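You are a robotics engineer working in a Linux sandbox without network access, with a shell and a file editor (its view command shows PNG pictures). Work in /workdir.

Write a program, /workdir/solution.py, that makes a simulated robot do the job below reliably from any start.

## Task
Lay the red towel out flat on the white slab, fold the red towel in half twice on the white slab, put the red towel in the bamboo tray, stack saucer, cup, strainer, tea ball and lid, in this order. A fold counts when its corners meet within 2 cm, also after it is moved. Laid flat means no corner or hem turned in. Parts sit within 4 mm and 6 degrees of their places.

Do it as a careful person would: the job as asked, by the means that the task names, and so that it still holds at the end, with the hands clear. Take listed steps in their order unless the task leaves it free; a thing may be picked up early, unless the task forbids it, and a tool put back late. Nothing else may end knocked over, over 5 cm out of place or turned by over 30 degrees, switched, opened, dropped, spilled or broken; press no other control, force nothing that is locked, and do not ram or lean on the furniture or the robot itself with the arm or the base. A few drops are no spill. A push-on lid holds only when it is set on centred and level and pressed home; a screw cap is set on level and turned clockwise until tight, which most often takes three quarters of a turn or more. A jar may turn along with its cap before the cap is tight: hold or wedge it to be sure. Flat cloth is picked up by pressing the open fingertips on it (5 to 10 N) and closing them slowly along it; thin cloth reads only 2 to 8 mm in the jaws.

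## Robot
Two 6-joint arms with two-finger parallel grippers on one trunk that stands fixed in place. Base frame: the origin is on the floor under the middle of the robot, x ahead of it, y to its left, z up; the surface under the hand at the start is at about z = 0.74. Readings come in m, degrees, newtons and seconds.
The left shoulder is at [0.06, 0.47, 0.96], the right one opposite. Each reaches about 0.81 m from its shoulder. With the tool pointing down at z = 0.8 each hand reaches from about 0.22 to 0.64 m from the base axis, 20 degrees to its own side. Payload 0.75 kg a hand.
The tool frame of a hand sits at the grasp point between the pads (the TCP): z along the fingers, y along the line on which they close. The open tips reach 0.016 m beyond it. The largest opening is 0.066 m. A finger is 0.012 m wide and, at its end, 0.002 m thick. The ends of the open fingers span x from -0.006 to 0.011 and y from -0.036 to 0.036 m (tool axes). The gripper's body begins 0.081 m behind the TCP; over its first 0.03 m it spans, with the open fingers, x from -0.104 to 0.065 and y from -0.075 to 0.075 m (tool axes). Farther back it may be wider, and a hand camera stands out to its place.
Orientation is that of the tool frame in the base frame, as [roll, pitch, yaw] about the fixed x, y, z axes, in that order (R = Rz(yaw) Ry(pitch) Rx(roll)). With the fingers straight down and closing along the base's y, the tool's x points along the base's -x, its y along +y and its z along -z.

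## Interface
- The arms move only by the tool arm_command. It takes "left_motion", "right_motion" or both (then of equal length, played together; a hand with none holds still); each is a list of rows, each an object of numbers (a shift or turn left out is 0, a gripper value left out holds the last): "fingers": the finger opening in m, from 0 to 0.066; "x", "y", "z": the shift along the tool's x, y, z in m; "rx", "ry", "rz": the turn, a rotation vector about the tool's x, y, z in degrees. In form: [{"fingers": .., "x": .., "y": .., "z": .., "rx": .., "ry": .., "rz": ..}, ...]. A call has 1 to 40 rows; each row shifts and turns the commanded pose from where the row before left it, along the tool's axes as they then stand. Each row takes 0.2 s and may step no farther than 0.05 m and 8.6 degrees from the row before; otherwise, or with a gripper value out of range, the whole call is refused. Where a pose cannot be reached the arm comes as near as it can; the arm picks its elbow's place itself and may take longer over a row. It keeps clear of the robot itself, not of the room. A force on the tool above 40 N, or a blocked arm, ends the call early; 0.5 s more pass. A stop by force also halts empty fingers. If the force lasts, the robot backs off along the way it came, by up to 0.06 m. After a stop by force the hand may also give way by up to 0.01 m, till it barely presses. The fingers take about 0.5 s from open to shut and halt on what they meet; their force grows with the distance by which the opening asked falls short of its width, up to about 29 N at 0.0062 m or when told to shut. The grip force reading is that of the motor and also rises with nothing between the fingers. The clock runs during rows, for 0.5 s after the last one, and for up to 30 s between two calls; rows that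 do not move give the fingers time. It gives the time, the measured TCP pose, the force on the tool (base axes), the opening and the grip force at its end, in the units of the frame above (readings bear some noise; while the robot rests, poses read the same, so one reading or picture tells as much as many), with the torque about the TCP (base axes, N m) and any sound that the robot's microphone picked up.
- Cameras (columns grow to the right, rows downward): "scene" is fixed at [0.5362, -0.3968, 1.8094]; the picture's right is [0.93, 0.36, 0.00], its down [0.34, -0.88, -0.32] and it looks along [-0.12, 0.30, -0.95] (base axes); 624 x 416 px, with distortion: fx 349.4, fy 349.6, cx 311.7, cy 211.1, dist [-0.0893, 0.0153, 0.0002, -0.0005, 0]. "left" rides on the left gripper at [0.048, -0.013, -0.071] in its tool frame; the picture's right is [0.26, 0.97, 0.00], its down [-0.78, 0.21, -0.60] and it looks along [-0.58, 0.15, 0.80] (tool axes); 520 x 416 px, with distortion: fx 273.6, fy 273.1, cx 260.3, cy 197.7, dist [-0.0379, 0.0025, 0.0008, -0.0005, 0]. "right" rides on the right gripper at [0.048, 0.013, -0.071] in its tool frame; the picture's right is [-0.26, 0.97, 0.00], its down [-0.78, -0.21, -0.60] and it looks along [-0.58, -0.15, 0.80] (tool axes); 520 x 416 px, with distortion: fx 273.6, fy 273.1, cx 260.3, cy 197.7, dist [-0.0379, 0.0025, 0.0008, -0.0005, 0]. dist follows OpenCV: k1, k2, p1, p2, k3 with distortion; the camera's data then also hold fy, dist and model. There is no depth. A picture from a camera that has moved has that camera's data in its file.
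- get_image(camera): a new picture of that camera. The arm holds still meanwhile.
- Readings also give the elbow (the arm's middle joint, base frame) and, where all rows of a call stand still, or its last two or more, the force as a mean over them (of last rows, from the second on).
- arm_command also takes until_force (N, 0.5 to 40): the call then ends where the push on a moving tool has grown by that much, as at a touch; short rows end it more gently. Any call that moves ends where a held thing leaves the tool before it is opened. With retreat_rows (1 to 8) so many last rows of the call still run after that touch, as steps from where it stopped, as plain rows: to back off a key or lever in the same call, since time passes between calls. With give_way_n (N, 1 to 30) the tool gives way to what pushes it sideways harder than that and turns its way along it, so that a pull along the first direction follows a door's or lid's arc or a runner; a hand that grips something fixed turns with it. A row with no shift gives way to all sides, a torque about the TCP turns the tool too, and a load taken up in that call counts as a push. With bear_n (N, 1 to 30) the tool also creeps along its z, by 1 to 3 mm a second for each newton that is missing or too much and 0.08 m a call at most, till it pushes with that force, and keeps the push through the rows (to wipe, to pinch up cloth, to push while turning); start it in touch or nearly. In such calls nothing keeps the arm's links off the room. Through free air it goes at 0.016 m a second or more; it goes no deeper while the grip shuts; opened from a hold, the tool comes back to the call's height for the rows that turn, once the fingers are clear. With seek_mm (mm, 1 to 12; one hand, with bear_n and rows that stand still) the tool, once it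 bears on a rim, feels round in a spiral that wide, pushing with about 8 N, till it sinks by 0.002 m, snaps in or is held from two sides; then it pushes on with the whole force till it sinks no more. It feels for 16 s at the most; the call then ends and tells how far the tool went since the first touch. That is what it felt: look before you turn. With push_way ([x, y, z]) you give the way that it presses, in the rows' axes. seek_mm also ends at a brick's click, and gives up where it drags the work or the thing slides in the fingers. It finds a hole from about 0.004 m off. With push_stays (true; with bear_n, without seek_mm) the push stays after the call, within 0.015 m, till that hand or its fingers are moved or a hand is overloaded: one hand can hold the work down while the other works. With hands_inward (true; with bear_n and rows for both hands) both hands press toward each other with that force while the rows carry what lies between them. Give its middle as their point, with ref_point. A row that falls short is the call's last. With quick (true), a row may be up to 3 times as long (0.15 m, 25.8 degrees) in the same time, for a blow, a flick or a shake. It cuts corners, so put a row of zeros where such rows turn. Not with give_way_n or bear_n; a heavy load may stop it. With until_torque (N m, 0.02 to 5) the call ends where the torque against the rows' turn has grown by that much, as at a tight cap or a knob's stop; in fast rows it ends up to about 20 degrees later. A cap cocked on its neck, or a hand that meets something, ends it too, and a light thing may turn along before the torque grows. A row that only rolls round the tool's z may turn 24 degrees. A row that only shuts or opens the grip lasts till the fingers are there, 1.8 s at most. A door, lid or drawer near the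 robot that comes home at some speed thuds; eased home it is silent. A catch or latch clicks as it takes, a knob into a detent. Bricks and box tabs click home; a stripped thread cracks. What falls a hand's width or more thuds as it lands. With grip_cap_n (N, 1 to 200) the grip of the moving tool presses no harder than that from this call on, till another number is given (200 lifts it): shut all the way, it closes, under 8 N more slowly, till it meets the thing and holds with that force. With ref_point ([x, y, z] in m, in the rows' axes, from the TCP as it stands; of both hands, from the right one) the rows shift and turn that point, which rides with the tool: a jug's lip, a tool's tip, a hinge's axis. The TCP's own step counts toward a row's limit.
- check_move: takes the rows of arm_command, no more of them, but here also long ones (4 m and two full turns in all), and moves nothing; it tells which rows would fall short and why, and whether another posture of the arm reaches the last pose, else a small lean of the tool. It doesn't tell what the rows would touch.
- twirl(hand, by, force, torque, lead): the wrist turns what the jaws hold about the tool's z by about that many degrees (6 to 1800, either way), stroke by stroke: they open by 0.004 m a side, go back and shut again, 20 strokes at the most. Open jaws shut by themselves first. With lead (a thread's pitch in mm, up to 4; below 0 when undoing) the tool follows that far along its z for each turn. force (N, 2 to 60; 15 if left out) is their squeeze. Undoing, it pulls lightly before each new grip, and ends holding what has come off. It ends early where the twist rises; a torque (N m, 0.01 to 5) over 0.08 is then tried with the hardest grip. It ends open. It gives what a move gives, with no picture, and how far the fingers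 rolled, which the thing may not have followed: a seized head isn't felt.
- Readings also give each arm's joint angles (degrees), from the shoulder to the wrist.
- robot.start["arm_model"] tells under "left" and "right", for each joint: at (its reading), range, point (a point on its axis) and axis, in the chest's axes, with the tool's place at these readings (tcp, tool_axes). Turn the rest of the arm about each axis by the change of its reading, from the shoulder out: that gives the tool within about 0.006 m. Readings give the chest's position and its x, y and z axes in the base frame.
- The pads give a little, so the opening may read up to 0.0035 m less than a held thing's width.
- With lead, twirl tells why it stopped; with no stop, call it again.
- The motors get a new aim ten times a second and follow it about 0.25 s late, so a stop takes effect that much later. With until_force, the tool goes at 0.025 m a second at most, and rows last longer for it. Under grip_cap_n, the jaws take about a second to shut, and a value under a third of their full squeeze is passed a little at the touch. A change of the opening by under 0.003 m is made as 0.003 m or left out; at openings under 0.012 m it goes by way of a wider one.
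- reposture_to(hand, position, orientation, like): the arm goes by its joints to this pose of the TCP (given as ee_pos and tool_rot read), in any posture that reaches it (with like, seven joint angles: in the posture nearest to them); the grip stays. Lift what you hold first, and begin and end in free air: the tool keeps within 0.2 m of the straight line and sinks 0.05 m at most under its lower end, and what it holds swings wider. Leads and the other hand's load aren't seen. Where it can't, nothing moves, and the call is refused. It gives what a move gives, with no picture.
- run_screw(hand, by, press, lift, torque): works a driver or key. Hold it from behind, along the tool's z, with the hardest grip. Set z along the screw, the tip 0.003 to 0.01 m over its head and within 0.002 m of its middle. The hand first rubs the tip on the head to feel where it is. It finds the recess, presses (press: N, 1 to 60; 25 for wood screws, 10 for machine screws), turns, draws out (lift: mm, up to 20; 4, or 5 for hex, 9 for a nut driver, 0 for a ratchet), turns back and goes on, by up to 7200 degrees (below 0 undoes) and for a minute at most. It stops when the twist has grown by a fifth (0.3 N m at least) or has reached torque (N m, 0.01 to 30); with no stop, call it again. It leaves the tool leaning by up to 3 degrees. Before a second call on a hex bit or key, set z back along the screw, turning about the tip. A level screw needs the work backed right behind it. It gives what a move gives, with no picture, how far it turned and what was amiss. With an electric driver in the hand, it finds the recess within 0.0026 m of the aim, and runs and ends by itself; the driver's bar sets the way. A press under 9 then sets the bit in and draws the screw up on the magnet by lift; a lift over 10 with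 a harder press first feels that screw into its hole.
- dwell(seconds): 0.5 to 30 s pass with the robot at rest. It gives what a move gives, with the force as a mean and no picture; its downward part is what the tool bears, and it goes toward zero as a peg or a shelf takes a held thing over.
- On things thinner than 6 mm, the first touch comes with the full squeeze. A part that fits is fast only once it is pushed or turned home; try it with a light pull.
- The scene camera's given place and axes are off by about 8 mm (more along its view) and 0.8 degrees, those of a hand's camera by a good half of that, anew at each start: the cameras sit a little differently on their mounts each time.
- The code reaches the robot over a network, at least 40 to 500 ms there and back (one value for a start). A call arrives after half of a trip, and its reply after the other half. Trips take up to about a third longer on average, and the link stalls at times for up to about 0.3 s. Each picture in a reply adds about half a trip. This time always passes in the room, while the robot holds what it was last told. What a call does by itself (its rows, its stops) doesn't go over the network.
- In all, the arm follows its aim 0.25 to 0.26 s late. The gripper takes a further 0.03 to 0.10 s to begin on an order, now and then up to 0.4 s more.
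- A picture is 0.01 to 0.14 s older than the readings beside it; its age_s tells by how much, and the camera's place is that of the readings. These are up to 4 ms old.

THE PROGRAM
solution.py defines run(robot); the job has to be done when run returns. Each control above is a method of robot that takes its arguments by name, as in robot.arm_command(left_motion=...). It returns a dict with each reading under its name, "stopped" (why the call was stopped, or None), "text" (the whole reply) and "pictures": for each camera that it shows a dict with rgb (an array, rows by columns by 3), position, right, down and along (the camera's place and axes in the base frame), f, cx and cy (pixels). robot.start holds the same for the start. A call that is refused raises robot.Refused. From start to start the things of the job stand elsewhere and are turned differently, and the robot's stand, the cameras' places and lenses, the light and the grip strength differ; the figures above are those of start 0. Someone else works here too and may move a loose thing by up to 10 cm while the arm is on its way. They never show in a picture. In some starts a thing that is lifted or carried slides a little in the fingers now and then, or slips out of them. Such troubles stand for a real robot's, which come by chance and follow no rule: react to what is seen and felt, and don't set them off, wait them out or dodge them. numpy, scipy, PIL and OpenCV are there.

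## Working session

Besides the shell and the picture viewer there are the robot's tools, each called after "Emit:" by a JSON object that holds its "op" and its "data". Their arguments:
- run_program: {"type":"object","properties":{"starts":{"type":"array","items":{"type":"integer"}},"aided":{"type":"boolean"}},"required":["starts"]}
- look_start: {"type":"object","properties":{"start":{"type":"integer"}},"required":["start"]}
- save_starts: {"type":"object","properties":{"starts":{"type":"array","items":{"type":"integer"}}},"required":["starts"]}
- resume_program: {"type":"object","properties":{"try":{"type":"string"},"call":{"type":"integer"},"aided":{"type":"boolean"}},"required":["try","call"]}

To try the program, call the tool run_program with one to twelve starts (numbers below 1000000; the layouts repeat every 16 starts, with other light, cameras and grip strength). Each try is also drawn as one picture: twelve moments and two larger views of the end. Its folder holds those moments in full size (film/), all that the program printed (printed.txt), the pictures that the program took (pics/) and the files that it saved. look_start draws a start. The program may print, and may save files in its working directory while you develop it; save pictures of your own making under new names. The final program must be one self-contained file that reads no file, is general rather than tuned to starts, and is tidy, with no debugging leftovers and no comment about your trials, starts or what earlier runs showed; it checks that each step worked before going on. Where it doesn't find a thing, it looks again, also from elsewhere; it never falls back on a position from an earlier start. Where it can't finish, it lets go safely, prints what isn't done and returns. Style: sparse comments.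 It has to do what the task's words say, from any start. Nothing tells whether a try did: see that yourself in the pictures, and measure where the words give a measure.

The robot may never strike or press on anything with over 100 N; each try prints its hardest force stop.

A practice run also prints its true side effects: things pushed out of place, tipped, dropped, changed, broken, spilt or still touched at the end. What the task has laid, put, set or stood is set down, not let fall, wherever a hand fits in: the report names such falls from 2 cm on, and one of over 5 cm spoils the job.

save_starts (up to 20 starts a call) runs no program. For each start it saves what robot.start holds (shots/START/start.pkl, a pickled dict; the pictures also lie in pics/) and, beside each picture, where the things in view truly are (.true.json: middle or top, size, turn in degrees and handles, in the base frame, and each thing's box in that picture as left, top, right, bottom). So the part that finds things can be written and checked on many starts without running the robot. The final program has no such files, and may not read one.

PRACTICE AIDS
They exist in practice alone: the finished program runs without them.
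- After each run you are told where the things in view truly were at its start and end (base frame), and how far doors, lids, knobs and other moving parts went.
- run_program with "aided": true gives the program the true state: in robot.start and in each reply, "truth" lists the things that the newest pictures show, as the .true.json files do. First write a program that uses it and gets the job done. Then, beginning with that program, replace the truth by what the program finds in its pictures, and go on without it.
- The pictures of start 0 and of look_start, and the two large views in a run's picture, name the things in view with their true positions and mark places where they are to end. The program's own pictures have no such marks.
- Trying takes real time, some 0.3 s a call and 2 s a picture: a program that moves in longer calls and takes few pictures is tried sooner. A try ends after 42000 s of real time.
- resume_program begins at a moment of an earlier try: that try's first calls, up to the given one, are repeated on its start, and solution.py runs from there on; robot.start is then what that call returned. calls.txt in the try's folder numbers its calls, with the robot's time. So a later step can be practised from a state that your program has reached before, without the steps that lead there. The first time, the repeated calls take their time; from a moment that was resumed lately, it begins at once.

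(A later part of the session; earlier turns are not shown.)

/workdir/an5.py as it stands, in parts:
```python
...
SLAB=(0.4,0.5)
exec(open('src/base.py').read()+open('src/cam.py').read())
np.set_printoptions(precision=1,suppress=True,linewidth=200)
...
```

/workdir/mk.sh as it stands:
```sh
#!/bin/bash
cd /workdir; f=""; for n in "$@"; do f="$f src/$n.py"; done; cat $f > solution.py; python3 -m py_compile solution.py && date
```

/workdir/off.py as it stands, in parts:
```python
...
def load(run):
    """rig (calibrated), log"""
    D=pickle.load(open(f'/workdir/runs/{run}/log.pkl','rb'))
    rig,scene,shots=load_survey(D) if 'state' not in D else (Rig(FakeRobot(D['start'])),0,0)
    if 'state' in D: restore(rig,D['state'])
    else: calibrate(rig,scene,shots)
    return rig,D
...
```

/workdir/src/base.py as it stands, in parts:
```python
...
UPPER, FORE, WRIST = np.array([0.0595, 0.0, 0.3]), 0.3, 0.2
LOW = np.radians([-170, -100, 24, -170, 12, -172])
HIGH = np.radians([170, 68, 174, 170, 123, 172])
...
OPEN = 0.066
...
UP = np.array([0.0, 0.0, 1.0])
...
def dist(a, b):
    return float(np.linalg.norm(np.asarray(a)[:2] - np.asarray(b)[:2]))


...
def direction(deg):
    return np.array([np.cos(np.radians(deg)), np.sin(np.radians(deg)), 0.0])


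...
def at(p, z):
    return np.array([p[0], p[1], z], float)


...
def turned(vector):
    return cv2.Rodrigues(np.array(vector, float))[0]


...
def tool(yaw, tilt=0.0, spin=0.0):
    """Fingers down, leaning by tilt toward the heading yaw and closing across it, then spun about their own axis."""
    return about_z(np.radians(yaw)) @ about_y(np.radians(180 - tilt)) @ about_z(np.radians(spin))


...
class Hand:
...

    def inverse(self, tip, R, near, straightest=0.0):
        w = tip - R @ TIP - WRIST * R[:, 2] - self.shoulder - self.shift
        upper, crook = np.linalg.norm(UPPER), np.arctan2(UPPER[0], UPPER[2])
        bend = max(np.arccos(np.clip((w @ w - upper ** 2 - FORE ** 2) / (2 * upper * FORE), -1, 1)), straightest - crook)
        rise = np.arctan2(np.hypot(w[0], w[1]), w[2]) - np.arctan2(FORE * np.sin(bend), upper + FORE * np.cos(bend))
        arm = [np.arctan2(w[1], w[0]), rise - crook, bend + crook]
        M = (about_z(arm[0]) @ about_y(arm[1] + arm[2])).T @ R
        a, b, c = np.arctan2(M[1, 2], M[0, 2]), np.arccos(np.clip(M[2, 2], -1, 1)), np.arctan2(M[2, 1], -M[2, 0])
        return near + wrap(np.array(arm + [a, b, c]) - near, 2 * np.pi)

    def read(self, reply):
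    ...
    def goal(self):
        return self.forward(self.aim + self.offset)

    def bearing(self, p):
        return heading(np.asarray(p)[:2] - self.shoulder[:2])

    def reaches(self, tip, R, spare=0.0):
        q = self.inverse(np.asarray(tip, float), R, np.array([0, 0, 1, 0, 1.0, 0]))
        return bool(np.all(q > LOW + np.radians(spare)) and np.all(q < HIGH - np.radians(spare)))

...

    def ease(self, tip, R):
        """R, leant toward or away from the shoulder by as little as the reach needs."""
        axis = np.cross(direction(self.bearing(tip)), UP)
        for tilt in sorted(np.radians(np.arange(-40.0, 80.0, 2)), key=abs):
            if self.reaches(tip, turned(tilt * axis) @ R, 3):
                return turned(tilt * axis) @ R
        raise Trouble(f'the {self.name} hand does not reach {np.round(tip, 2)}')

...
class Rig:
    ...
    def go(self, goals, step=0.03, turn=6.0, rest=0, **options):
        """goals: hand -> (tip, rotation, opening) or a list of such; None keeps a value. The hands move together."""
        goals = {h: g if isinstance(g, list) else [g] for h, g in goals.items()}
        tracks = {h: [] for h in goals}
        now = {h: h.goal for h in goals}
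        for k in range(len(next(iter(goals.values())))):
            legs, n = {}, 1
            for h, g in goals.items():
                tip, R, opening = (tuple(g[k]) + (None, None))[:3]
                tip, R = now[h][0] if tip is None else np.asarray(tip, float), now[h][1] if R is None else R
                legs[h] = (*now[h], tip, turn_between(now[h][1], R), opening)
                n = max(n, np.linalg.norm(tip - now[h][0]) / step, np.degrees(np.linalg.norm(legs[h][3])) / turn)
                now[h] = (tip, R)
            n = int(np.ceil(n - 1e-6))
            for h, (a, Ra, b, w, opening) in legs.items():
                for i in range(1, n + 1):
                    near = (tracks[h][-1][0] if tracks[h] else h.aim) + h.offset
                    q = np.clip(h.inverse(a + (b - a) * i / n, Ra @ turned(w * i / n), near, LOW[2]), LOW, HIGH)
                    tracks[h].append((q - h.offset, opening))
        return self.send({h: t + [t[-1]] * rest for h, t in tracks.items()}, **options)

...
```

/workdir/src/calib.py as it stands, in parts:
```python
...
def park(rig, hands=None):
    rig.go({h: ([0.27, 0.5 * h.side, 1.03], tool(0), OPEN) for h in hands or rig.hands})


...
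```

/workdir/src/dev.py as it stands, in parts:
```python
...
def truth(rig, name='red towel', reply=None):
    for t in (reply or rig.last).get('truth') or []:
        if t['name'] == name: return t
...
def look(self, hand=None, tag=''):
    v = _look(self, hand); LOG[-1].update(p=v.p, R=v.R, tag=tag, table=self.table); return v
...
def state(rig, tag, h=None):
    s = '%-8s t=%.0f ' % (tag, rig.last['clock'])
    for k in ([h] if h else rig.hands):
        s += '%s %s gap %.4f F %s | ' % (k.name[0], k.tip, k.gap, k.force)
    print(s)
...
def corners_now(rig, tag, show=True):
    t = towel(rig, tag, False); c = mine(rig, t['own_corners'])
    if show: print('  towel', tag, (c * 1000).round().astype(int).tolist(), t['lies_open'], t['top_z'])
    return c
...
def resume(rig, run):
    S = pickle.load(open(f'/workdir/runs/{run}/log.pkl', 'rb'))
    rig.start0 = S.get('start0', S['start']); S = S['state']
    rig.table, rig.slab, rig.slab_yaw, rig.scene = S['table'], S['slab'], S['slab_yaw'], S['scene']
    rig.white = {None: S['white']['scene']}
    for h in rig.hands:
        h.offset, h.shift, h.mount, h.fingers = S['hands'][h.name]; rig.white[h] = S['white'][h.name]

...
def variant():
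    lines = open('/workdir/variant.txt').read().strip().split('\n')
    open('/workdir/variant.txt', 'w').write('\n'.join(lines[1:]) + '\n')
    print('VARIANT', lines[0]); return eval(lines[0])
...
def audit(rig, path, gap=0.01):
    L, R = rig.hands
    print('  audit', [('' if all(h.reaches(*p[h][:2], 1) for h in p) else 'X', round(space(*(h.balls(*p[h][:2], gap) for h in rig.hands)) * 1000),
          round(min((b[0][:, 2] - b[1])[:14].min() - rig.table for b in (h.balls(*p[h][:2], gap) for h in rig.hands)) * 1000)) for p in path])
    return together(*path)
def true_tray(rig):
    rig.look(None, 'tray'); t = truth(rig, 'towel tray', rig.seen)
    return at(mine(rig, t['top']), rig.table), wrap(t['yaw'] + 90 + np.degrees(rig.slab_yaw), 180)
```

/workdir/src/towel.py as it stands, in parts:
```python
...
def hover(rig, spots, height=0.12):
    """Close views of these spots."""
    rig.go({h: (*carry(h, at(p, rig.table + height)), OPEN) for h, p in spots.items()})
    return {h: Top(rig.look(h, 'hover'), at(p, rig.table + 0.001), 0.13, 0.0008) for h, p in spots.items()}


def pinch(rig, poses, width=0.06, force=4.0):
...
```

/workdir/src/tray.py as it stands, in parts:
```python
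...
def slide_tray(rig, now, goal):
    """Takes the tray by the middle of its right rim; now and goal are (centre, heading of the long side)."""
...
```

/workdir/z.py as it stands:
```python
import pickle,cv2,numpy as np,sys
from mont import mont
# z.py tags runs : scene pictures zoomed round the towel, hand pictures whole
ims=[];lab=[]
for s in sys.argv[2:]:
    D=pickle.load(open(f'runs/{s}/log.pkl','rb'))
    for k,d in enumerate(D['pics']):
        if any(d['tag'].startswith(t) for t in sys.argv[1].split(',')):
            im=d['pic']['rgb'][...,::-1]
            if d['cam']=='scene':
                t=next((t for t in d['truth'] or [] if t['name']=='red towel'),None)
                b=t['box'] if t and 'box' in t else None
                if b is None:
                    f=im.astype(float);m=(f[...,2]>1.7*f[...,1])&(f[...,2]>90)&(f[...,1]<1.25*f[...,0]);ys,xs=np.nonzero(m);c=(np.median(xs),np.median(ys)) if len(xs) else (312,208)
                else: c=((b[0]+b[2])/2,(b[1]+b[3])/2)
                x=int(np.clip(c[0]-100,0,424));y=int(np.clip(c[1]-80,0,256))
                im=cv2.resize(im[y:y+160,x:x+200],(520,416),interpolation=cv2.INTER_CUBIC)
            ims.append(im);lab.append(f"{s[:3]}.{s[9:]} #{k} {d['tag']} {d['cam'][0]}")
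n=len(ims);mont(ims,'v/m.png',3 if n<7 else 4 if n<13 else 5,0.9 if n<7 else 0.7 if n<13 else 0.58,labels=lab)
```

Emit:
{"op": "resume_program", "data": {"try": "019_start9", "call": 131, "aided": true}}

```text
start 9: the program ran to its end; ended at 250 s after 25 calls; force stops 0; side effects: none; picture: runs/033_start9/film.png
truly, at the start (base frame, m): red towel middle [0.563, 0.052, 0.76], its own corners [[0.603, 0.163, 0.741], [0.512, 0.047, 0.741], [0.54, -0.07, 0.741], [0.663, 0.089, 0.741]], 22% lying open; white slab top [0.448, -0.02, 0.74], turned -90.0 degrees; towel tray top [0.435, -0.298, 0.746], turned -84.0 degrees; green saucer middle [0.303, 0.278, 0.757], turned -137.0 degrees; green tea cup middle [0.668, 0.216, 0.773], turned -141.0 degrees; tea strainer middle [0.464, 0.261, 0.771], turned 169.0 degrees; pressed tea ball middle [0.53, 0.27, 0.762], turned -87.0 degrees; green cup lid middle [0.551, 0.357, 0.766], turned -88.0 degrees; bamboo tray middle [0.435, -0.298, 0.751], turned -84.0 degrees
truly, at the end (base frame, m): red towel middle [0.339, -0.005, 0.745], its own corners [[0.266, -0.193, 0.778], [0.309, 0.183, 0.753], [0.31, 0.192, 0.741], [0.314, -0.198, 0.741]], 45% lying open; white slab top [0.448, -0.02, 0.74], turned -90.0 degrees; towel tray top [0.431, -0.31, 0.746], turned -87.0 degrees; green saucer middle [0.307, 0.296, 0.757], turned -140.0 degrees; green tea cup middle [0.668, 0.216, 0.773], turned -141.0 degrees; tea strainer middle [0.466, 0.27, 0.771], turned 166.0 degrees; pressed tea ball middle [0.534, 0.276, 0.762], turned -92.0 degrees; green cup lid middle [0.558, 0.362, 0.766], turned -91.0 degrees; tea board middle [0.421, 0.322, 0.747], turned -89.0 degrees; bamboo tray middle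 [0.431, -0.31, 0.751], turned -87.0 degrees
VARIANT dict()
  towel begin [[553, -186, 740], [551, 201, 747], [287, 207, 740], [284, -179, 740]] 0.96 0.75
  pinch left down [ 1.4 -2.   4.6] shut [ 0.9  0.9 -2.1] gap 0.0016 t 234.3
  pinch right down [2.6 4.6 9.4] shut [ 2.7 -1.4  1.4] gap 0.0047 t 234.3
  audit [('', 201, 163), ('', 197, 183), ('', 204, 188), ('', 213, 176)]
  towel mid [[380, -157, 861], [350, 194, 864], [306, 202, 740], [299, -186, 740]] 0.44 0.865
  audit [('', 234, 150), ('', 247, 116), ('', 213, 84)]
  towel laid [[302, -142, 770], [286, 200, 771], [307, 201, 740], [300, -188, 740]] 0.45 0.772
laid     t=242 l [0.2995 0.1809 0.7487] gap 0.0020 F [-3.  -8.2  1.4] | r [ 0.2956 -0.152   0.7526] gap 0.0025 F [-3.   8.3  0.9] | 
  towel fold [[268, -191, 777], [307, 185, 752], [308, 194, 740], [316, -196, 740]] 0.45 0.778
[[0.279, 0.188, 0.741], [0.266, -0.193, 0.778], [0.415, -0.187, 0.741], [0.397, 0.182, 0.757]]
```

```bash
cd /workdir; python3 z.py shut,mid,over,laid,down,hover,fold 033_start9; tail -1 runs/033_start9/calls.txt
```

```text
156 249.9 s get_image
```

View /workdir/v/m.png

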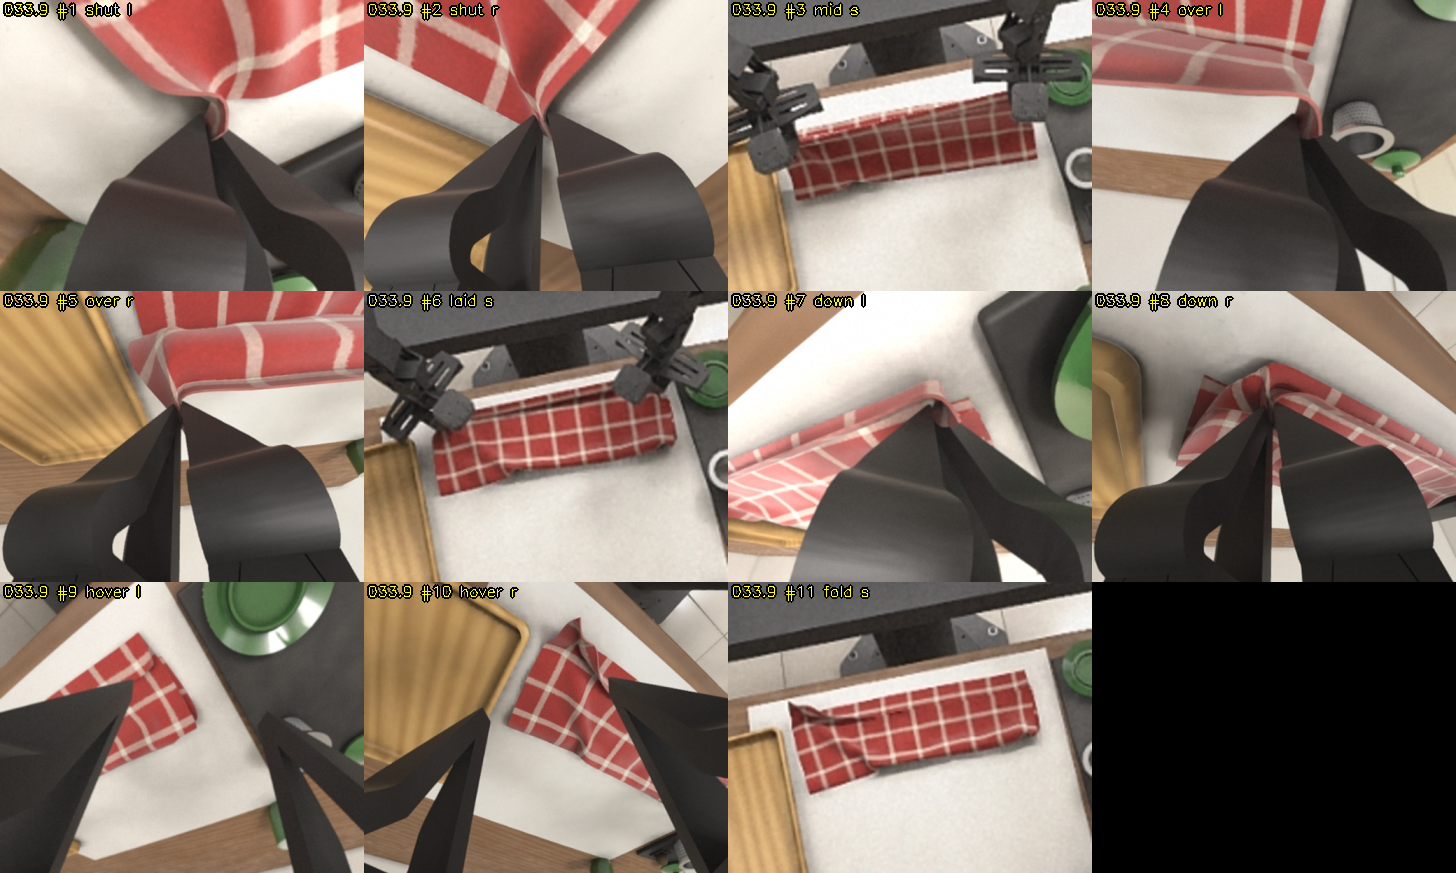

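```bash
cd /workdir; cat src/e7.py; grep -h towel runs/020_start9/printed.txt runs/028_start9/printed.txt runs/029_start9/printed.txt; python3 z.py hang,comb,laid 020_start9 029_start9
```

```text
def job(rig):
    L, R = rig.hands
    resume(rig, '019_start9'); s = rig.slab
    c = corners_now(rig, 'begin')
    mid = {L: (c[1] + c[2]) / 2, R: (c[0] + c[3]) / 2}
    P = {h: (at(m - [0, h.side * 0.016, 0], rig.table), tool(-90 * h.side)) for h, m in mid.items()}
    rig.go({h: (p + 0.12 * UP, Rt, OPEN) for h, (p, Rt) in P.items()})
    ok = pinch(rig, P, width=0.06, force=5)
    corners_now(rig, 'pinched'); state(rig, 'pinched')
    if not ok: return
    y = (L.tip[1] + R.tip[1]) / 2; w = dist(L.tip, R.tip)
    A = lambda x, z, t: {h: ([x, y + h.side * w / 2, rig.table + z], tool(0, t, 90 * h.side)) for h in rig.hands}
    rig.go(together(A(0.42, 0.17, 0), A(0.52, 0.17, 0)), step=0.02)
    corners_now(rig, 'hang'); state(rig, 'hang')
    rig.go(together(A(0.52, 0.125, 10), A(0.45, 0.09, 20), A(0.36, 0.03, 40), A(0.33, 0.012, 40)), step=0.015)
    corners_now(rig, 'laid')
    rig.go({h: [(None, None, 0.008), (None, None, 0.016), (h.goal[0] + [-0.045, 0, 0.004],), (h.goal[0] + [-0.06, 0, 0.06],)] for h in rig.hands}, step=0.015, free=False)
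    c = corners_now(rig, 'x', False)
    hover(rig, {L: c[1] - [0.06, 0.03, 0], R: c[0] - [0.06, -0.03, 0]})
    park(rig)
    corners_now(rig, 'fold'); print(truth(rig, reply=rig.seen))
  towel begin [[553, -186, 740], [551, 201, 747], [287, 207, 740], [284, -179, 740]] 0.96 0.75
  towel pinched [[529, -191, 741], [526, 201, 747], [314, 206, 740], [309, -184, 740]] 0.82 0.796
  towel hang [[543, -188, 790], [541, 201, 795], [533, 205, 798], [528, -183, 790]] 0.13 0.929
  towel laid [[453, -191, 745], [452, 202, 750], [450, 204, 743], [451, -187, 743]] 0.5 0.767
  towel fold [[454, -190, 744], [453, 202, 750], [450, 204, 742], [452, -187, 742]] 0.51 0.751
{'name': 'red towel', 'centre': [0.392, 0.005, 0.742], 'corners': [[0.32, 0.201, 0.748], [0.314, -0.189, 0.741], [0.452, -0.194, 0.745], [0.455, 0.198, 0.751]], 'top_z': 0.751, 'own_corners': [[0.452, -0.194, 0.745], [0.455, 0.198, 0.751], [0.452, 0.2, 0.743], [0.45, -0.191, 0.743]], 'lies_open': 0.51}
  towel begin [[553, -186, 740], [551, 201, 747], [287, 207, 740], [284, -179, 740]] 0.96 0.75
  towel hang [[705, -19, 785], [382, 200, 804], [353, 167, 808], [679, -46, 776]] 0.21 0.918
  towel laid [[675, -64, 740], [357, 164, 747], [336, 135, 740], [629, -118, 740]] 0.49 0.768
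  towel fold [[675, -64, 741], [361, 167, 747], [340, 139, 740], [629, -118, 740]] 0.5 0.757
  towel begin [[553, -186, 740], [551, 201, 747], [287, 207, 740], [284, -179, 740]] 0.96 0.75
  towel comb [[452, -187, 741], [456, 200, 748], [436, 205, 744], [437, -184, 742]] 0.43 0.817
  towel hang [[693, -47, 783], [397, 208, 788], [386, 199, 784], [682, -54, 773]] 0.2 0.913
  towel laid [[683, -74, 740], [375, 168, 750], [369, 167, 741], [659, -98, 740]] 0.5 0.765
  towel fold [[683, -72, 740], [376, 168, 749], [370, 168, 741], [659, -97, 740]] 0.51 0.759
```

View /workdir/v/m.png

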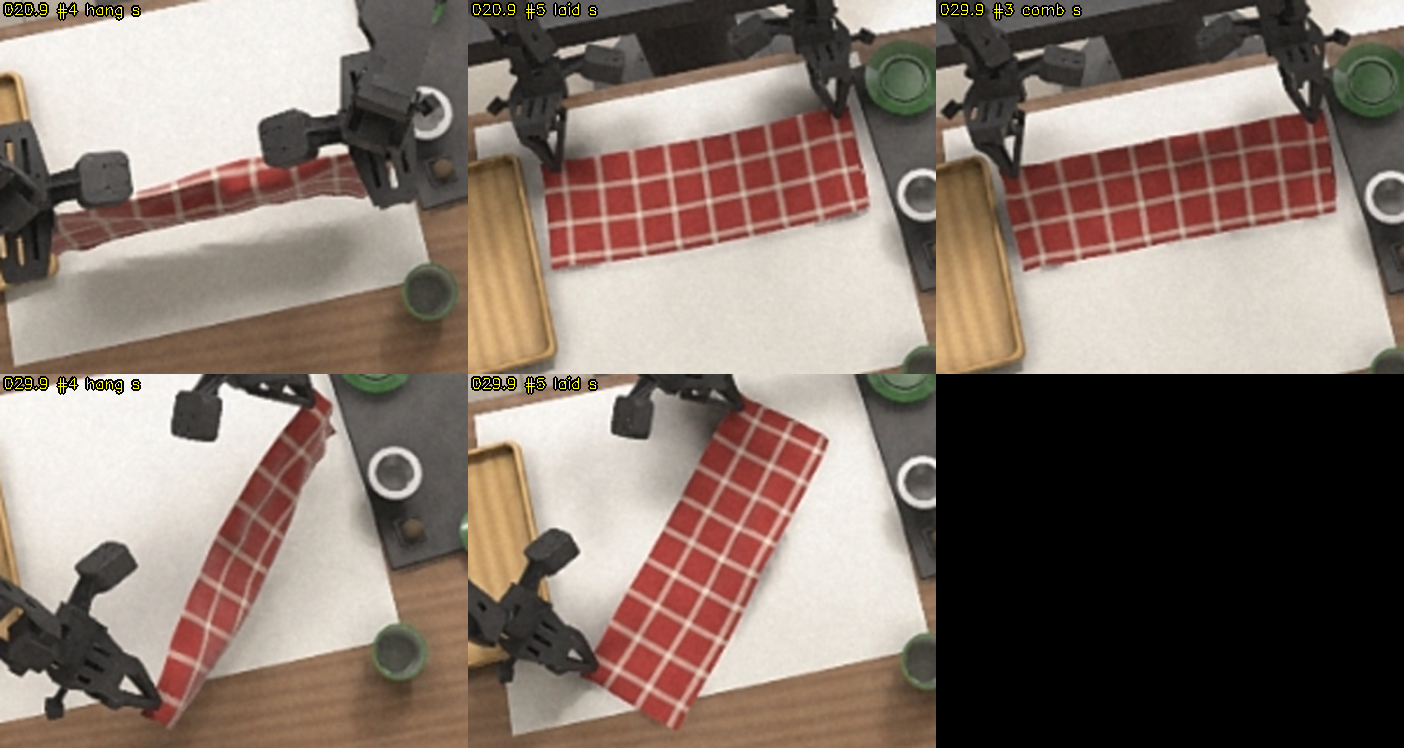

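```bash
cd /workdir
cat > src/e16.py <<'E'

def job(rig):
    L, R = rig.hands
    resume(rig, '019_start9'); z = rig.table; V = variant()
    T = true_tray(rig)
    slide_tray(rig, T, (np.array([0.43, -0.41, z]), 0.0))
    c = corners_now(rig, 'begin')
    mid = {L: (c[1] + c[2]) / 2, R: (c[0] + c[3]) / 2}
    P = {h: (at(m - [0, h.side * 0.016, 0], rig.table), tool(-90 * h.side)) for h, m in mid.items()}
    rig.go({h: (p + 0.12 * UP, Rt, OPEN) for h, (p, Rt) in P.items()})
    if not pinch(rig, P, width=0.06, force=5): return
    w = dist(L.tip, R.tip) + 0.002; C0 = (L.tip + R.tip) / 2
    def pair(C, yaw, height, tilt):
        v, s = direction(yaw), direction(yaw + 90)
        T = {h: turned(np.radians(t) * np.cross(v, UP)) for h, t in zip(rig.hands, np.broadcast_to(tilt, 2))}
        return {h: (p, h.ease(p, T[h] @ tool(yaw - 90 * h.side))) for h in rig.hands for p in [at(C + h.side * w / 2 * s, z + height)]}
    y = V.get('y', -0.03); X = lambda x: np.array([x, y, 0]); x0 = V.get('x0', 0.57)
    rig.go(audit(rig, [pair(X(C0[0] + 0.02), 0, 0.13, 0), pair(X(x0), 0, 0.17, 10)]), step=0.02)
    corners_now(rig, 'hang')
    rig.go(audit(rig, [pair(X(x0), 0, 0.125, 15), pair(X(x0 - 0.07), 0, 0.09, 20), pair(X(x0 - 0.15), 0, 0.03, 35), pair(X(x0 - 0.17), 0, 0.012, 35)]), step=0.015)
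    corners_now(rig, 'laid')
    a = V.get('a', 70); E = np.array(V.get('A', [0.285, -0.07, 0])) + w / 2 * direction(a - 90); v = direction(a)
    path = [pair(X(x0 - 0.17) + u * (E - X(x0 - 0.17)), a * u, 0.01, (35 * max(1 - 2 * u, 0), 35)) for u in np.linspace(0.2, 1, 5)]
    rig.go(audit(rig, path), step=0.015)
    corners_now(rig, 'slid'); state(rig, 'slid')
    rig.go({h: [(None, None, 0.008), (None, None, 0.016), (h.goal[0] - 0.06 * h.goal[1][:, 2],)] for h in rig.hands}, step=0.015, free=False)
    c = corners_now(rig, 'x', False)
    park(rig, [R]); hover(rig, {L: c[1] + [0.03, -0.03, 0]})
    park(rig)
    corners_now(rig, 'fold'); print(truth(rig, reply=rig.seen)['corners'])
E
echo "dict()" > variant.txt; ./mk.sh base cam calib cloth dev towel tray e16
```

```text
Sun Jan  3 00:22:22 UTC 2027
```

Emit:
{"op": "resume_program", "data": {"try": "019_start9", "call": 131, "aided": true}}

```text
start 9: the program ran to its end; ended at 273 s after 28 calls; force stops 0; side effects: towel tray was pushed out of place; picture: runs/034_start9/film.png
truly, at the start (base frame, m): red towel middle [0.563, 0.052, 0.76], its own corners [[0.603, 0.163, 0.741], [0.512, 0.047, 0.741], [0.54, -0.07, 0.741], [0.663, 0.089, 0.741]], 22% lying open; white slab top [0.448, -0.02, 0.74], turned -90.0 degrees; towel tray top [0.435, -0.298, 0.746], turned -84.0 degrees; green saucer middle [0.303, 0.278, 0.757], turned -137.0 degrees; green tea cup middle [0.668, 0.216, 0.773], turned -141.0 degrees; tea strainer middle [0.464, 0.261, 0.771], turned 169.0 degrees; pressed tea ball middle [0.53, 0.27, 0.762], turned -87.0 degrees; green cup lid middle [0.551, 0.357, 0.766], turned -88.0 degrees; bamboo tray middle [0.435, -0.298, 0.751], turned -84.0 degrees
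truly, at the end (base frame, m): red towel middle [0.466, -0.074, 0.742], its own corners [[0.677, -0.081, 0.743], [0.311, 0.052, 0.75], [0.293, 0.037, 0.742], [0.667, -0.079, 0.741]], 52% lying open; white slab top [0.448, -0.02, 0.74], turned -90.0 degrees; towel tray top [0.424, -0.41, 0.746], turned -90.0 degrees; green saucer middle [0.303, 0.278, 0.757], turned -137.0 degrees; green tea cup middle [0.668, 0.216, 0.773], turned -141.0 degrees; tea strainer middle [0.464, 0.261, 0.771], turned 169.0 degrees; pressed tea ball middle [0.53, 0.27, 0.762], turned -87.0 degrees; green cup lid middle [0.551, 0.357, 0.766], turned -88.0 degrees; bamboo tray middle [0.424, -0.41, 0.751], turned -90.0 degrees; tea board middle [0.415, 0.309, 0.747], turned -86.0 degrees
VARIANT dict()
  towel begin [[553, -186, 740], [551, 201, 747], [287, 207, 740], [284, -179, 740]] 0.96 0.75
  pinch left down [-0.4 -0.3  0.6] shut [-2.9 -1.4  0.2] gap 0.0025 t 243.7
  pinch right down [1.7 1.4 1.1] shut [-0.1  2.4  0.8] gap 0.0085 t 243.7
  audit [('', 119, 218), ('', 119, 246)]
  towel hang [[574, -224, 780], [589, 167, 797], [568, 178, 816], [572, -213, 781]] 0.12 0.93
  audit [('', 119, 194), ('', 119, 151), ('', 119, 65), ('', 119, 47)]
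  towel laid [[532, -229, 743], [524, 164, 751], [505, 174, 743], [531, -219, 741]] 0.51 0.769
  audit [('', 124, 41), ('', 124, 63), ('', 135, 48), ('', 136, 45), ('', 136, 45)]
  towel slid [[678, -75, 742], [307, 51, 751], [290, 36, 743], [668, -73, 740]] 0.51 0.761
slid     t=258 l [ 0.2834 -0.0677  0.7452] gap 0.0023 F [-6.2 15.2  2.6] | r [ 0.6188 -0.1878  0.7484] gap 0.0021 F [-9.  -2.1  4.6] | 
  towel fold [[678, -75, 742], [310, 54, 749], [293, 39, 741], [668, -73, 740]] 0.52 0.758
[[0.263, -0.072, 0.744], [0.626, -0.209, 0.741], [0.677, -0.081, 0.743], [0.311, 0.052, 0.75]]
```

```bash
cd /workdir; python3 z.py hang,laid,slid,hover,fold 034_start9; tail -1 runs/034_start9/calls.txt
```

```text
159 272.8 s get_image
```

View /workdir/v/m.png

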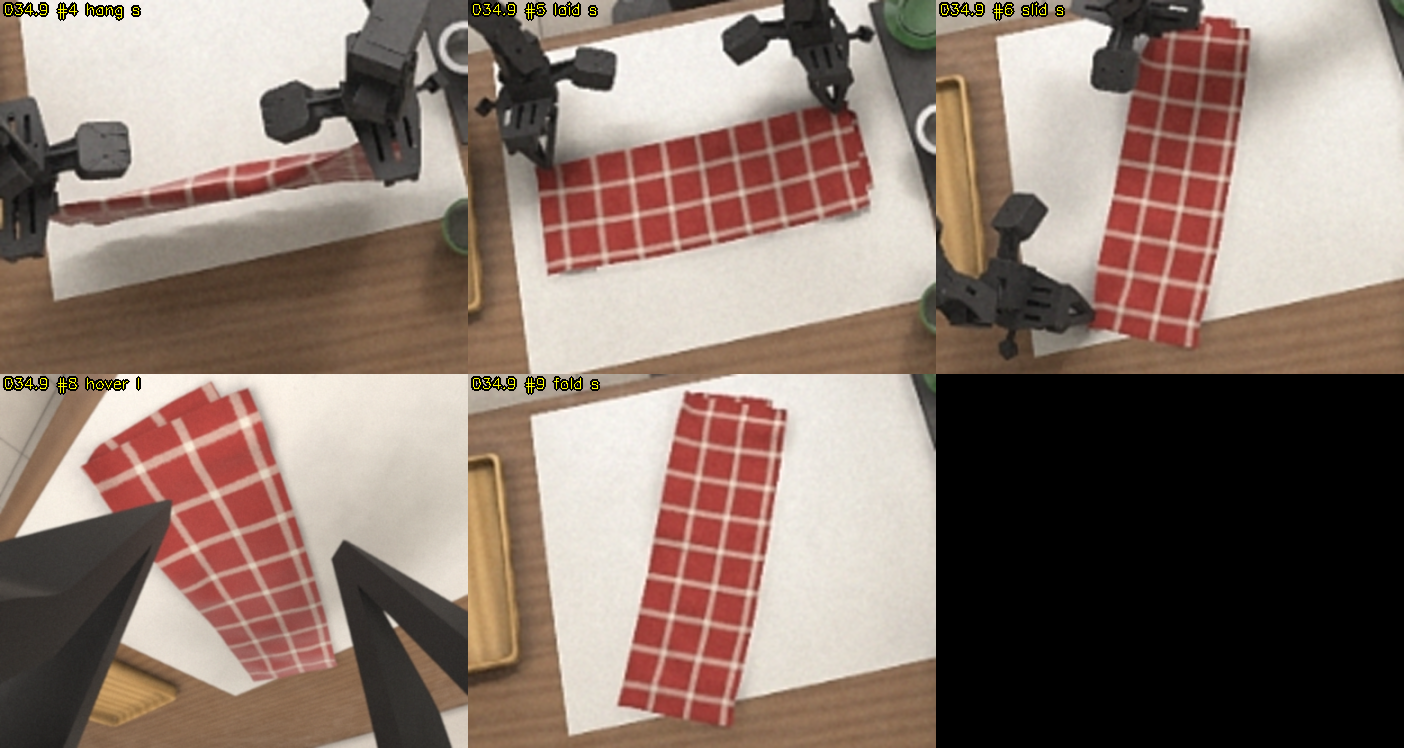

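```bash
cd /workdir
cat > src/e17.py <<'E'

def job(rig):
    L, R = rig.hands
    resume(rig, '019_start9'); z = rig.table; V = variant()
    T = true_tray(rig)
    slide_tray(rig, T, (np.array([0.43, -0.41, z]), 0.0))
    P = {h: at([0.42, 0.01 + h.side * 0.15], z) for h in rig.hands}
    rig.go({h: [(p + 0.1 * UP, tool(0, 0, 90 * h.side), 0.03), (p + 0.015 * UP,)] for h, p in P.items()})
    rig.go({h: (p - 0.008 * UP,) for h, p in P.items()}, step=0.007, free=False)
    rig.go({h: (p - 0.008 * UP - [0, 0.05, 0],) for h, p in P.items()}, step=0.01, free=False); state(rig, 'pushed')
    rig.go({h: (h.goal[0] + 0.1 * UP,) for h in rig.hands})
    c = corners_now(rig, 'begin')
    b, lean = 0.02 * 0.707, 20
    def pair(x, height, w, lean=lean):
        return {h: (p, h.ease(p, tool(-45 * h.side, lean))) for h in rig.hands for p in [at([x, y + h.side * w / 2], z + height)]}
    y = (c[2][1] + c[3][1]) / 2; w = dist(c[2], c[3]) - 2 * b + V.get('taut', 0.008)
    P = {h: (at(k + [b, -h.side * b, 0], z), tool(-45 * h.side, lean)) for h, k in ((L, c[2]), (R, c[3]))}
    rig.go({h: (p + 0.1 * UP, Rt, OPEN) for h, (p, Rt) in P.items()})
    if not pinch(rig, P, width=0.056, force=4): return
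    rig.go(audit(rig, [pair(0.33, 0.15, w), pair(0.29, 0.30, w)]), step=0.025)
    corners_now(rig, 'hang'); state(rig, 'hang')
    rig.go(audit(rig, [pair(0.27, 0.255, w), pair(0.33, 0.235, w), pair(0.40, 0.195, w), pair(0.48, 0.13, w)]), step=0.02)
    c = corners_now(rig, 'mid')
    tail = (c[0] + c[1]) / 2; x = tail[0] + b
    rig.go(audit(rig, [pair(x + 0.12 * (1 - np.sin(t)), 0.115 * np.cos(t), w) for t in np.radians([20, 40, 60])]), step=0.02)
    for h in rig.hands: rig.look(h, 'over')
    c = corners_now(rig, 'over'); tail = (c[0] + c[1]) / 2; x = tail[0] + b; y = tail[1]
    rig.go(audit(rig, [pair(x - 0.004, 0.03, w), pair(x - 0.006, 0.014, w), pair(x, 0.005, w)]), step=0.01)
    corners_now(rig, 'down')
    rig.go({h: [(None, None, 0.015), (None, None, 0.03), (None, None, 0.045), (h.goal[0] + 0.06 * UP,)] for h in rig.hands}, step=0.015, free=False)
    hover(rig, {L: c[1], R: c[0]}); park(rig)
    corners_now(rig, 'fold'); print(truth(rig, reply=rig.seen)['corners'])
E
echo "dict()" > variant.txt; ./mk.sh base cam calib cloth dev towel tray e17
```

```text
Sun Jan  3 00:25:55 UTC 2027
```

Emit:
{"op": "resume_program", "data": {"try": "019_start9", "call": 131, "aided": true}}

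```text
start 9: the program ran to its end; ended at 248 s after 18 calls; force stops 1, the hardest at 40 N; side effects: towel tray was pushed out of place; tea towel is still touched; picture: runs/035_start9/film.png
truly, at the start (base frame, m): red towel middle [0.563, 0.052, 0.76], its own corners [[0.603, 0.163, 0.741], [0.512, 0.047, 0.741], [0.54, -0.07, 0.741], [0.663, 0.089, 0.741]], 22% lying open; white slab top [0.448, -0.02, 0.74], turned -90.0 degrees; towel tray top [0.435, -0.298, 0.746], turned -84.0 degrees; green saucer middle [0.303, 0.278, 0.757], turned -137.0 degrees; green tea cup middle [0.668, 0.216, 0.773], turned -141.0 degrees; tea strainer middle [0.464, 0.261, 0.771], turned 169.0 degrees; pressed tea ball middle [0.53, 0.27, 0.762], turned -87.0 degrees; green cup lid middle [0.551, 0.357, 0.766], turned -88.0 degrees; bamboo tray middle [0.435, -0.298, 0.751], turned -84.0 degrees
truly, at the end (base frame, m): red towel middle [0.42, -0.032, 0.745], its own corners [[0.551, -0.234, 0.741], [0.55, 0.158, 0.748], [0.301, 0.165, 0.779], [0.277, -0.213, 0.741]], 94% lying open; white slab top [0.448, -0.02, 0.74], turned -90.0 degrees; towel tray top [0.424, -0.411, 0.746], turned -90.0 degrees; green saucer middle [0.303, 0.278, 0.757], turned -137.0 degrees; green tea cup middle [0.668, 0.216, 0.773], turned -141.0 degrees; tea strainer middle [0.464, 0.261, 0.771], turned 169.0 degrees; pressed tea ball middle [0.53, 0.27, 0.762], turned -87.0 degrees; green cup lid middle [0.551, 0.357, 0.766], turned -88.0 degrees; tea board middle [0.415, 0.309, 0.747], turned -86.0 degrees; bamboo tray middle [0.424, -0.411, 0.751], turned -90.0 degrees
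VARIANT dict()
pushed   t=235 l [0.4301 0.1151 0.74  ] gap 0.0296 F [-4.   7.9 12.7] | r [ 0.4209 -0.1819  0.7399] gap 0.0296 F [5.3 7.6 5.9] | 
  towel begin [[554, -230, 740], [559, 160, 747], [299, 168, 740], [280, -216, 740]] 0.98 0.751
!! call not played 241.9 stopped in row 3 (right hand): the force on the tool passed its limit at 40 N (the readings are from after the stop); the commanded pose is now the measured one []
  pinch left down [-1.8  3.6  2.5] shut [-12.6  -3.4   2.3] gap 0.002 t 246.3
  pinch right down [ -9.  -19.3   2.4] shut [-19.5 -11.3   0.6] gap 0.0 t 246.3
```

```bash
cd /workdir; python3 z.py begin,hang,mid,over,down,hover,fold 035_start9; tail -1 runs/035_start9/calls.txt
```

```text
149 247.8 s arm_command
```

View /workdir/v/m.png

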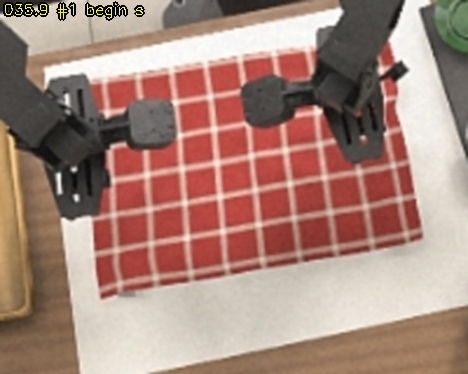

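```bash
cd /workdir; python3 - <<'E'
import pickle,numpy as np
np.set_printoptions(precision=3,suppress=True,linewidth=200)
for run,hand in (('035_start9','right'),('030_start9','left')):
    D=pickle.load(open(f'runs/{run}/log.pkl','rb'))
    k=next(i for i,m in enumerate(D['moves']) if m['stopped'] and 'force' in m['stopped'])
    for m in D['moves'][max(k-2,0):k+2]:
        h=m[hand];print(m['clock'],m['n'],'aim',np.degrees(h['aim']).round(1),'q',np.degrees(h['q']).round(1),'tip',h['tip'],'goal',h['goal'],h['F'],m['stopped'] and m['stopped'][:40])
    print(D['moves'][k]['text'][:900])
E
```

```text
239.0 9 aim [ 48.8   2.5 132.4  -2.6  26.4   7.1] q [ 48.7   1.7 132.4  -3.3  26.8   6.7] tip [ 0.296 -0.203  0.844] goal [ 0.294 -0.202  0.839] [ 4.   5.4 -2.3] None
240.4 4 aim [ 48.8  17.8 135.1 -11.4  13.1  16.1] q [ 48.8  18.1 134.9 -10.7  13.1  15.9] tip [ 0.286 -0.216  0.748] goal [ 0.286 -0.217  0.749] [1.7 1.6 3. ] None
241.9 3 aim [ 49.8  19.2 135.2 -20.8  13.3  24.6] q [ 49.8  19.2 135.2 -20.8  13.3  24.6] tip [ 0.285 -0.221  0.742] goal [ 0.285 -0.221  0.742] [-0.4  0.7  7.5] stopped in row 3 (right hand): the force
246.3 11 aim [ 49.8  19.7 135.4 -20.7  13.6  24.6] q [ 51.7  19.5 135.2 -18.8  13.1  23.9] tip [ 0.275 -0.213  0.74 ] goal [ 0.282 -0.225  0.738] [-3.6  9.2 11.4] None
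clock: 241.9
left_ee_pos: [0.3105, 0.1567, 0.7625]
left_tool_rot: [-177.5, 20.6, 140.0]
left_ft_force: [-0.3, 3.5, 4.9]
left_wrist_torque: [-0.24, 0.09, -0.13]
left_finger_gap: 0.0555
left_grip_force: 0.0
left_joint angles: [52.3, 24.5, 0.0, 125.0, -10.8, 10.0, 22.0]
left_elbow: [0.169, 0.3288, 1.2079]
right_ee_pos: [0.2854, -0.2289, 0.7589]
right_tool_rot: [-176.3, 13.4, -134.6]
right_ft_force: [-0.4, 0.7, 7.5]
right_wrist_torque: [-0.04, 0.37, 0.08]
right_finger_gap: 0.0555
right_grip_force: 0.0
right_joint angles: [49.8, 19.3, 0.0, 135.1, -20.7, 13.4, 24.4]
right_elbow: [0.1599, -0.3511, 1.223]
left joints allow a turn about the tool's z of: [200.0, -150.0]
right joints allow a turn about the tool's z of: [150.0, -110.0]
chest position: [-0.0003, -0.0001, 0.96]
chest axes: [[1.0, 0.0, 0.0003], [0.0, 1.0, 0.0], [-0.0003, 0.0, 1.0]]
stops so far: 1, the hardest at 40 N
stopped in row 3 
275.3 2 aim [-36.   29.  114.9 -55.5  23.8  91.9] q [-36.   28.9 114.9 -55.2  23.7  91.5] tip [0.376 0.149 0.756] goal [0.376 0.148 0.756] [ 6.2 -3.7 -5.6] None
276.5 3 aim [-36.   31.7 114.6 -59.8  22.4  96.7] q [-35.9  31.3 114.6 -60.1  22.6  96.9] tip [0.377 0.147 0.742] goal [0.376 0.148 0.739] [-6.   6.7 10.8] None
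278.9 11 aim [-36.7  31.  115.  -58.8  23.   95.6] q [-36.7  31.  115.  -58.8  23.   95.6] tip [0.369 0.145 0.742] goal [0.369 0.145 0.742] [ 0.3 -0.7  1.5] stopped in row 8 (left hand): the force 
281.4 6 aim [-36.7  31.7 115.4 -58.1  22.9  95.6] q [-36.9  30.9 115.4 -59.5  22.9  96.9] tip [0.366 0.145 0.742] goal [0.365 0.15  0.735] [-0.6  0.5 15.5] None
clock: 278.9
left_ee_pos: [0.375, 0.1518, 0.7625]
left_tool_rot: [-179.3, 28.8, 100.8]
left_ft_force: [0.3, -0.7, 1.5]
left_mean force: [-5.23, 4.59, 21.03]
left_wrist_torque: [-0.04, 0.16, -0.1]
left_finger_gap: 0.0059
left_grip_force: 3.1
left_joint angles: [36.7, 31.1, 0.0, 114.9, 58.8, 23.0, -95.5]
left_elbow: [0.2249, 0.347, 1.186]
right_ee_pos: [0.3106, 0.0584, 0.7572]
right_tool_rot: [-178.9, 26.2, -175.1]
right_ft_force: [0.3, 3.6, -0.5]
right_mean force: [-1.06, -1.68, 11.99]
right_wrist_torque: [-0.06, 0.07, -0.07]
right_finger_gap: 0.0107
right_grip_force: 0.6
right_joint angles: [72.8, 56.7, 0.0, 60.9, -29.8, 56.9, 83.4]
right_elbow: [0.1438, -0.199, 1.075]
left joints allow a turn about the tool's z of: [80.0, -270.0]
right joints allow a turn about the tool's z of: [90.0, -130.0]
chest position: [-0.0001, -0.0001, 0.96]
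chest axes: [[1.0, 0.0, 0.0], [0.0, 1.0, 0.0], [0.0, 0
```

```bash
cd /workdir; python3 - <<'E'
import re
s=open('src/base.py').read()
s=s.replace("LOW = np.radians([-170, -100, 24, -170, 12, -172])","LOW = np.radians([-170, -100, 24, -170, 16, -172])")
s=s.replace('''    def ease(self, tip, R):
        """R, leant toward or away from the shoulder by as little as the reach needs."""
        axis = np.cross(direction(self.bearing(tip)), UP)
        for tilt in sorted(np.radians(np.arange(-40.0, 80.0, 2)), key=abs):
            if self.reaches(tip, turned(tilt * axis) @ R, 3):
                return turned(tilt * axis) @ R
''','''    def ease(self, tip, R, spare=4.0):
        """R, leant toward or away from the shoulder by as little as the reach needs."""
        axis = np.cross(direction(self.bearing(tip)), UP)
        for tilt in sorted(np.radians(np.arange(-60.0, 80.0, 2)), key=abs):
            if self.reaches(tip, turned(tilt * axis) @ R, spare):
                return turned(tilt * axis) @ R
''')
s=s.replace('''                    near = (tracks[h][-1][0] if tracks[h] else h.aim) + h.offset
                    q = np.clip(h.inverse(a + (b - a) * i / n, Ra @ turned(w * i / n), near, LOW[2]), LOW, HIGH)
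''','''                    near, tip = (tracks[h][-1][0] if tracks[h] else h.aim) + h.offset, a + (b - a) * i / n
                    q = h.inverse(tip, h.ease(tip, Ra @ turned(w * i / n), 0), near)
''')
s=s.replace('''    def inverse(self, tip, R, near, straightest=0.0):''','''    def inverse(self, tip, R, near):''')
s=s.replace('''bend = max(np.arccos(np.clip((w @ w - upper ** 2 - FORE ** 2) / (2 * upper * FORE), -1, 1)), straightest - crook)''','''bend = np.arccos(np.clip((w @ w - upper ** 2 - FORE ** 2) / (2 * upper * FORE), -1, 1))''')
open('src/base.py','w').write(s)
s=open('src/e17.py').read()
s=s.replace("b, lean = 0.02 * 0.707, 20","b, lean = 0.02 * 0.707, 0")
open('src/e17.py','w').write(s)
E
echo "dict()" > variant.txt; ./mk.sh base cam calib cloth dev towel tray e17
```

```text
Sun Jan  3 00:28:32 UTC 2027
```

Emit:
{"op": "resume_program", "data": {"try": "019_start9", "call": 131, "aided": true}}

```text
start 9: the program ran to its end; ended at 278 s after 35 calls; force stops 0; side effects: towel tray was pushed out of place; picture: runs/036_start9/film.png
truly, at the start (base frame, m): red towel middle [0.563, 0.052, 0.76], its own corners [[0.603, 0.163, 0.741], [0.512, 0.047, 0.741], [0.54, -0.07, 0.741], [0.663, 0.089, 0.741]], 22% lying open; white slab top [0.448, -0.02, 0.74], turned -90.0 degrees; towel tray top [0.435, -0.298, 0.746], turned -84.0 degrees; green saucer middle [0.303, 0.278, 0.757], turned -137.0 degrees; green tea cup middle [0.668, 0.216, 0.773], turned -141.0 degrees; tea strainer middle [0.464, 0.261, 0.771], turned 169.0 degrees; pressed tea ball middle [0.53, 0.27, 0.762], turned -87.0 degrees; green cup lid middle [0.551, 0.357, 0.766], turned -88.0 degrees; bamboo tray middle [0.435, -0.298, 0.751], turned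 -84.0 degrees
truly, at the end (base frame, m): red towel middle [0.382, -0.022, 0.743], its own corners [[0.316, -0.219, 0.741], [0.324, 0.172, 0.741], [0.329, 0.177, 0.753], [0.328, -0.209, 0.743]], 49% lying open; white slab top [0.448, -0.02, 0.74], turned -90.0 degrees; towel tray top [0.424, -0.412, 0.746], turned -90.0 degrees; green saucer middle [0.303, 0.278, 0.757], turned -137.0 degrees; green tea cup middle [0.668, 0.216, 0.773], turned -141.0 degrees; tea strainer middle [0.464, 0.261, 0.771], turned 169.0 degrees; pressed tea ball middle [0.53, 0.27, 0.762], turned -87.0 degrees; green cup lid middle [0.551, 0.357, 0.766], turned -88.0 degrees; bamboo tray middle [0.424, -0.412, 0.751], turned -90.0 degrees; tea board middle [0.415, 0.309, 0.747], turned -86.0 degrees
VARIANT dict()
pushed   t=235 l [0.4318 0.1159 0.74  ] gap 0.0287 F [-4.1  8.2 13.9] | r [ 0.421  -0.1816  0.74  ] gap 0.0296 F [5.2 7.7 6.7] | 
  towel begin [[553, -230, 740], [559, 159, 747], [300, 169, 740], [279, -215, 740]] 0.97 0.751
  pinch left down [ 2.  -2.1  1.6] shut [ 0.2 -5.5  1.1] gap 0.0085 t 256.6
  pinch right down [-0.3  0.2  0.8] shut [ 2.2 -0.8  0.3] gap 0.0023 t 256.6
  audit [('', 178, 238), ('', 178, 388)]
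  towel hang [[304, -222, 795], [326, 167, 792], [283, 167, 1047], [285, -209, 1039]] 0.12 1.056
hang     t=261 l [0.2874 0.1606 1.0381] gap 0.0083 F [ 1.9 -2.5 -4.2] | r [ 0.2884 -0.2061  1.0379] gap 0.0023 F [ 0.5  2.5 -3.9] | 
  audit [('', 178, 343), ('', 178, 323), ('', 178, 283), ('', 178, 218)]
  towel mid [[316, -214, 741], [320, 174, 740], [477, 165, 880], [477, -205, 867]] 0.65 0.884
  audit [('', 178, 196), ('', 178, 176), ('', 178, 145)]
  towel over [[312, -215, 742], [322, 173, 740], [347, 167, 806], [344, -207, 800]] 0.5 0.817
  audit [('', 178, 118), ('', 178, 102), ('', 178, 93)]
  towel down [[320, -217, 740], [322, 174, 740], [329, 169, 755], [329, -205, 745]] 0.47 0.763
  towel fold [[318, -217, 740], [322, 174, 740], [327, 179, 752], [330, -207, 742]] 0.49 0.76
[[0.316, -0.219, 0.741], [0.438, -0.222, 0.741], [0.458, 0.171, 0.752], [0.324, 0.172, 0.741]]
```

```bash
cd /workdir; python3 z.py begin,hang,mid,over,down,hover,fold 036_start9; tail -1 runs/036_start9/calls.txt
```

```text
166 277.8 s get_image
```

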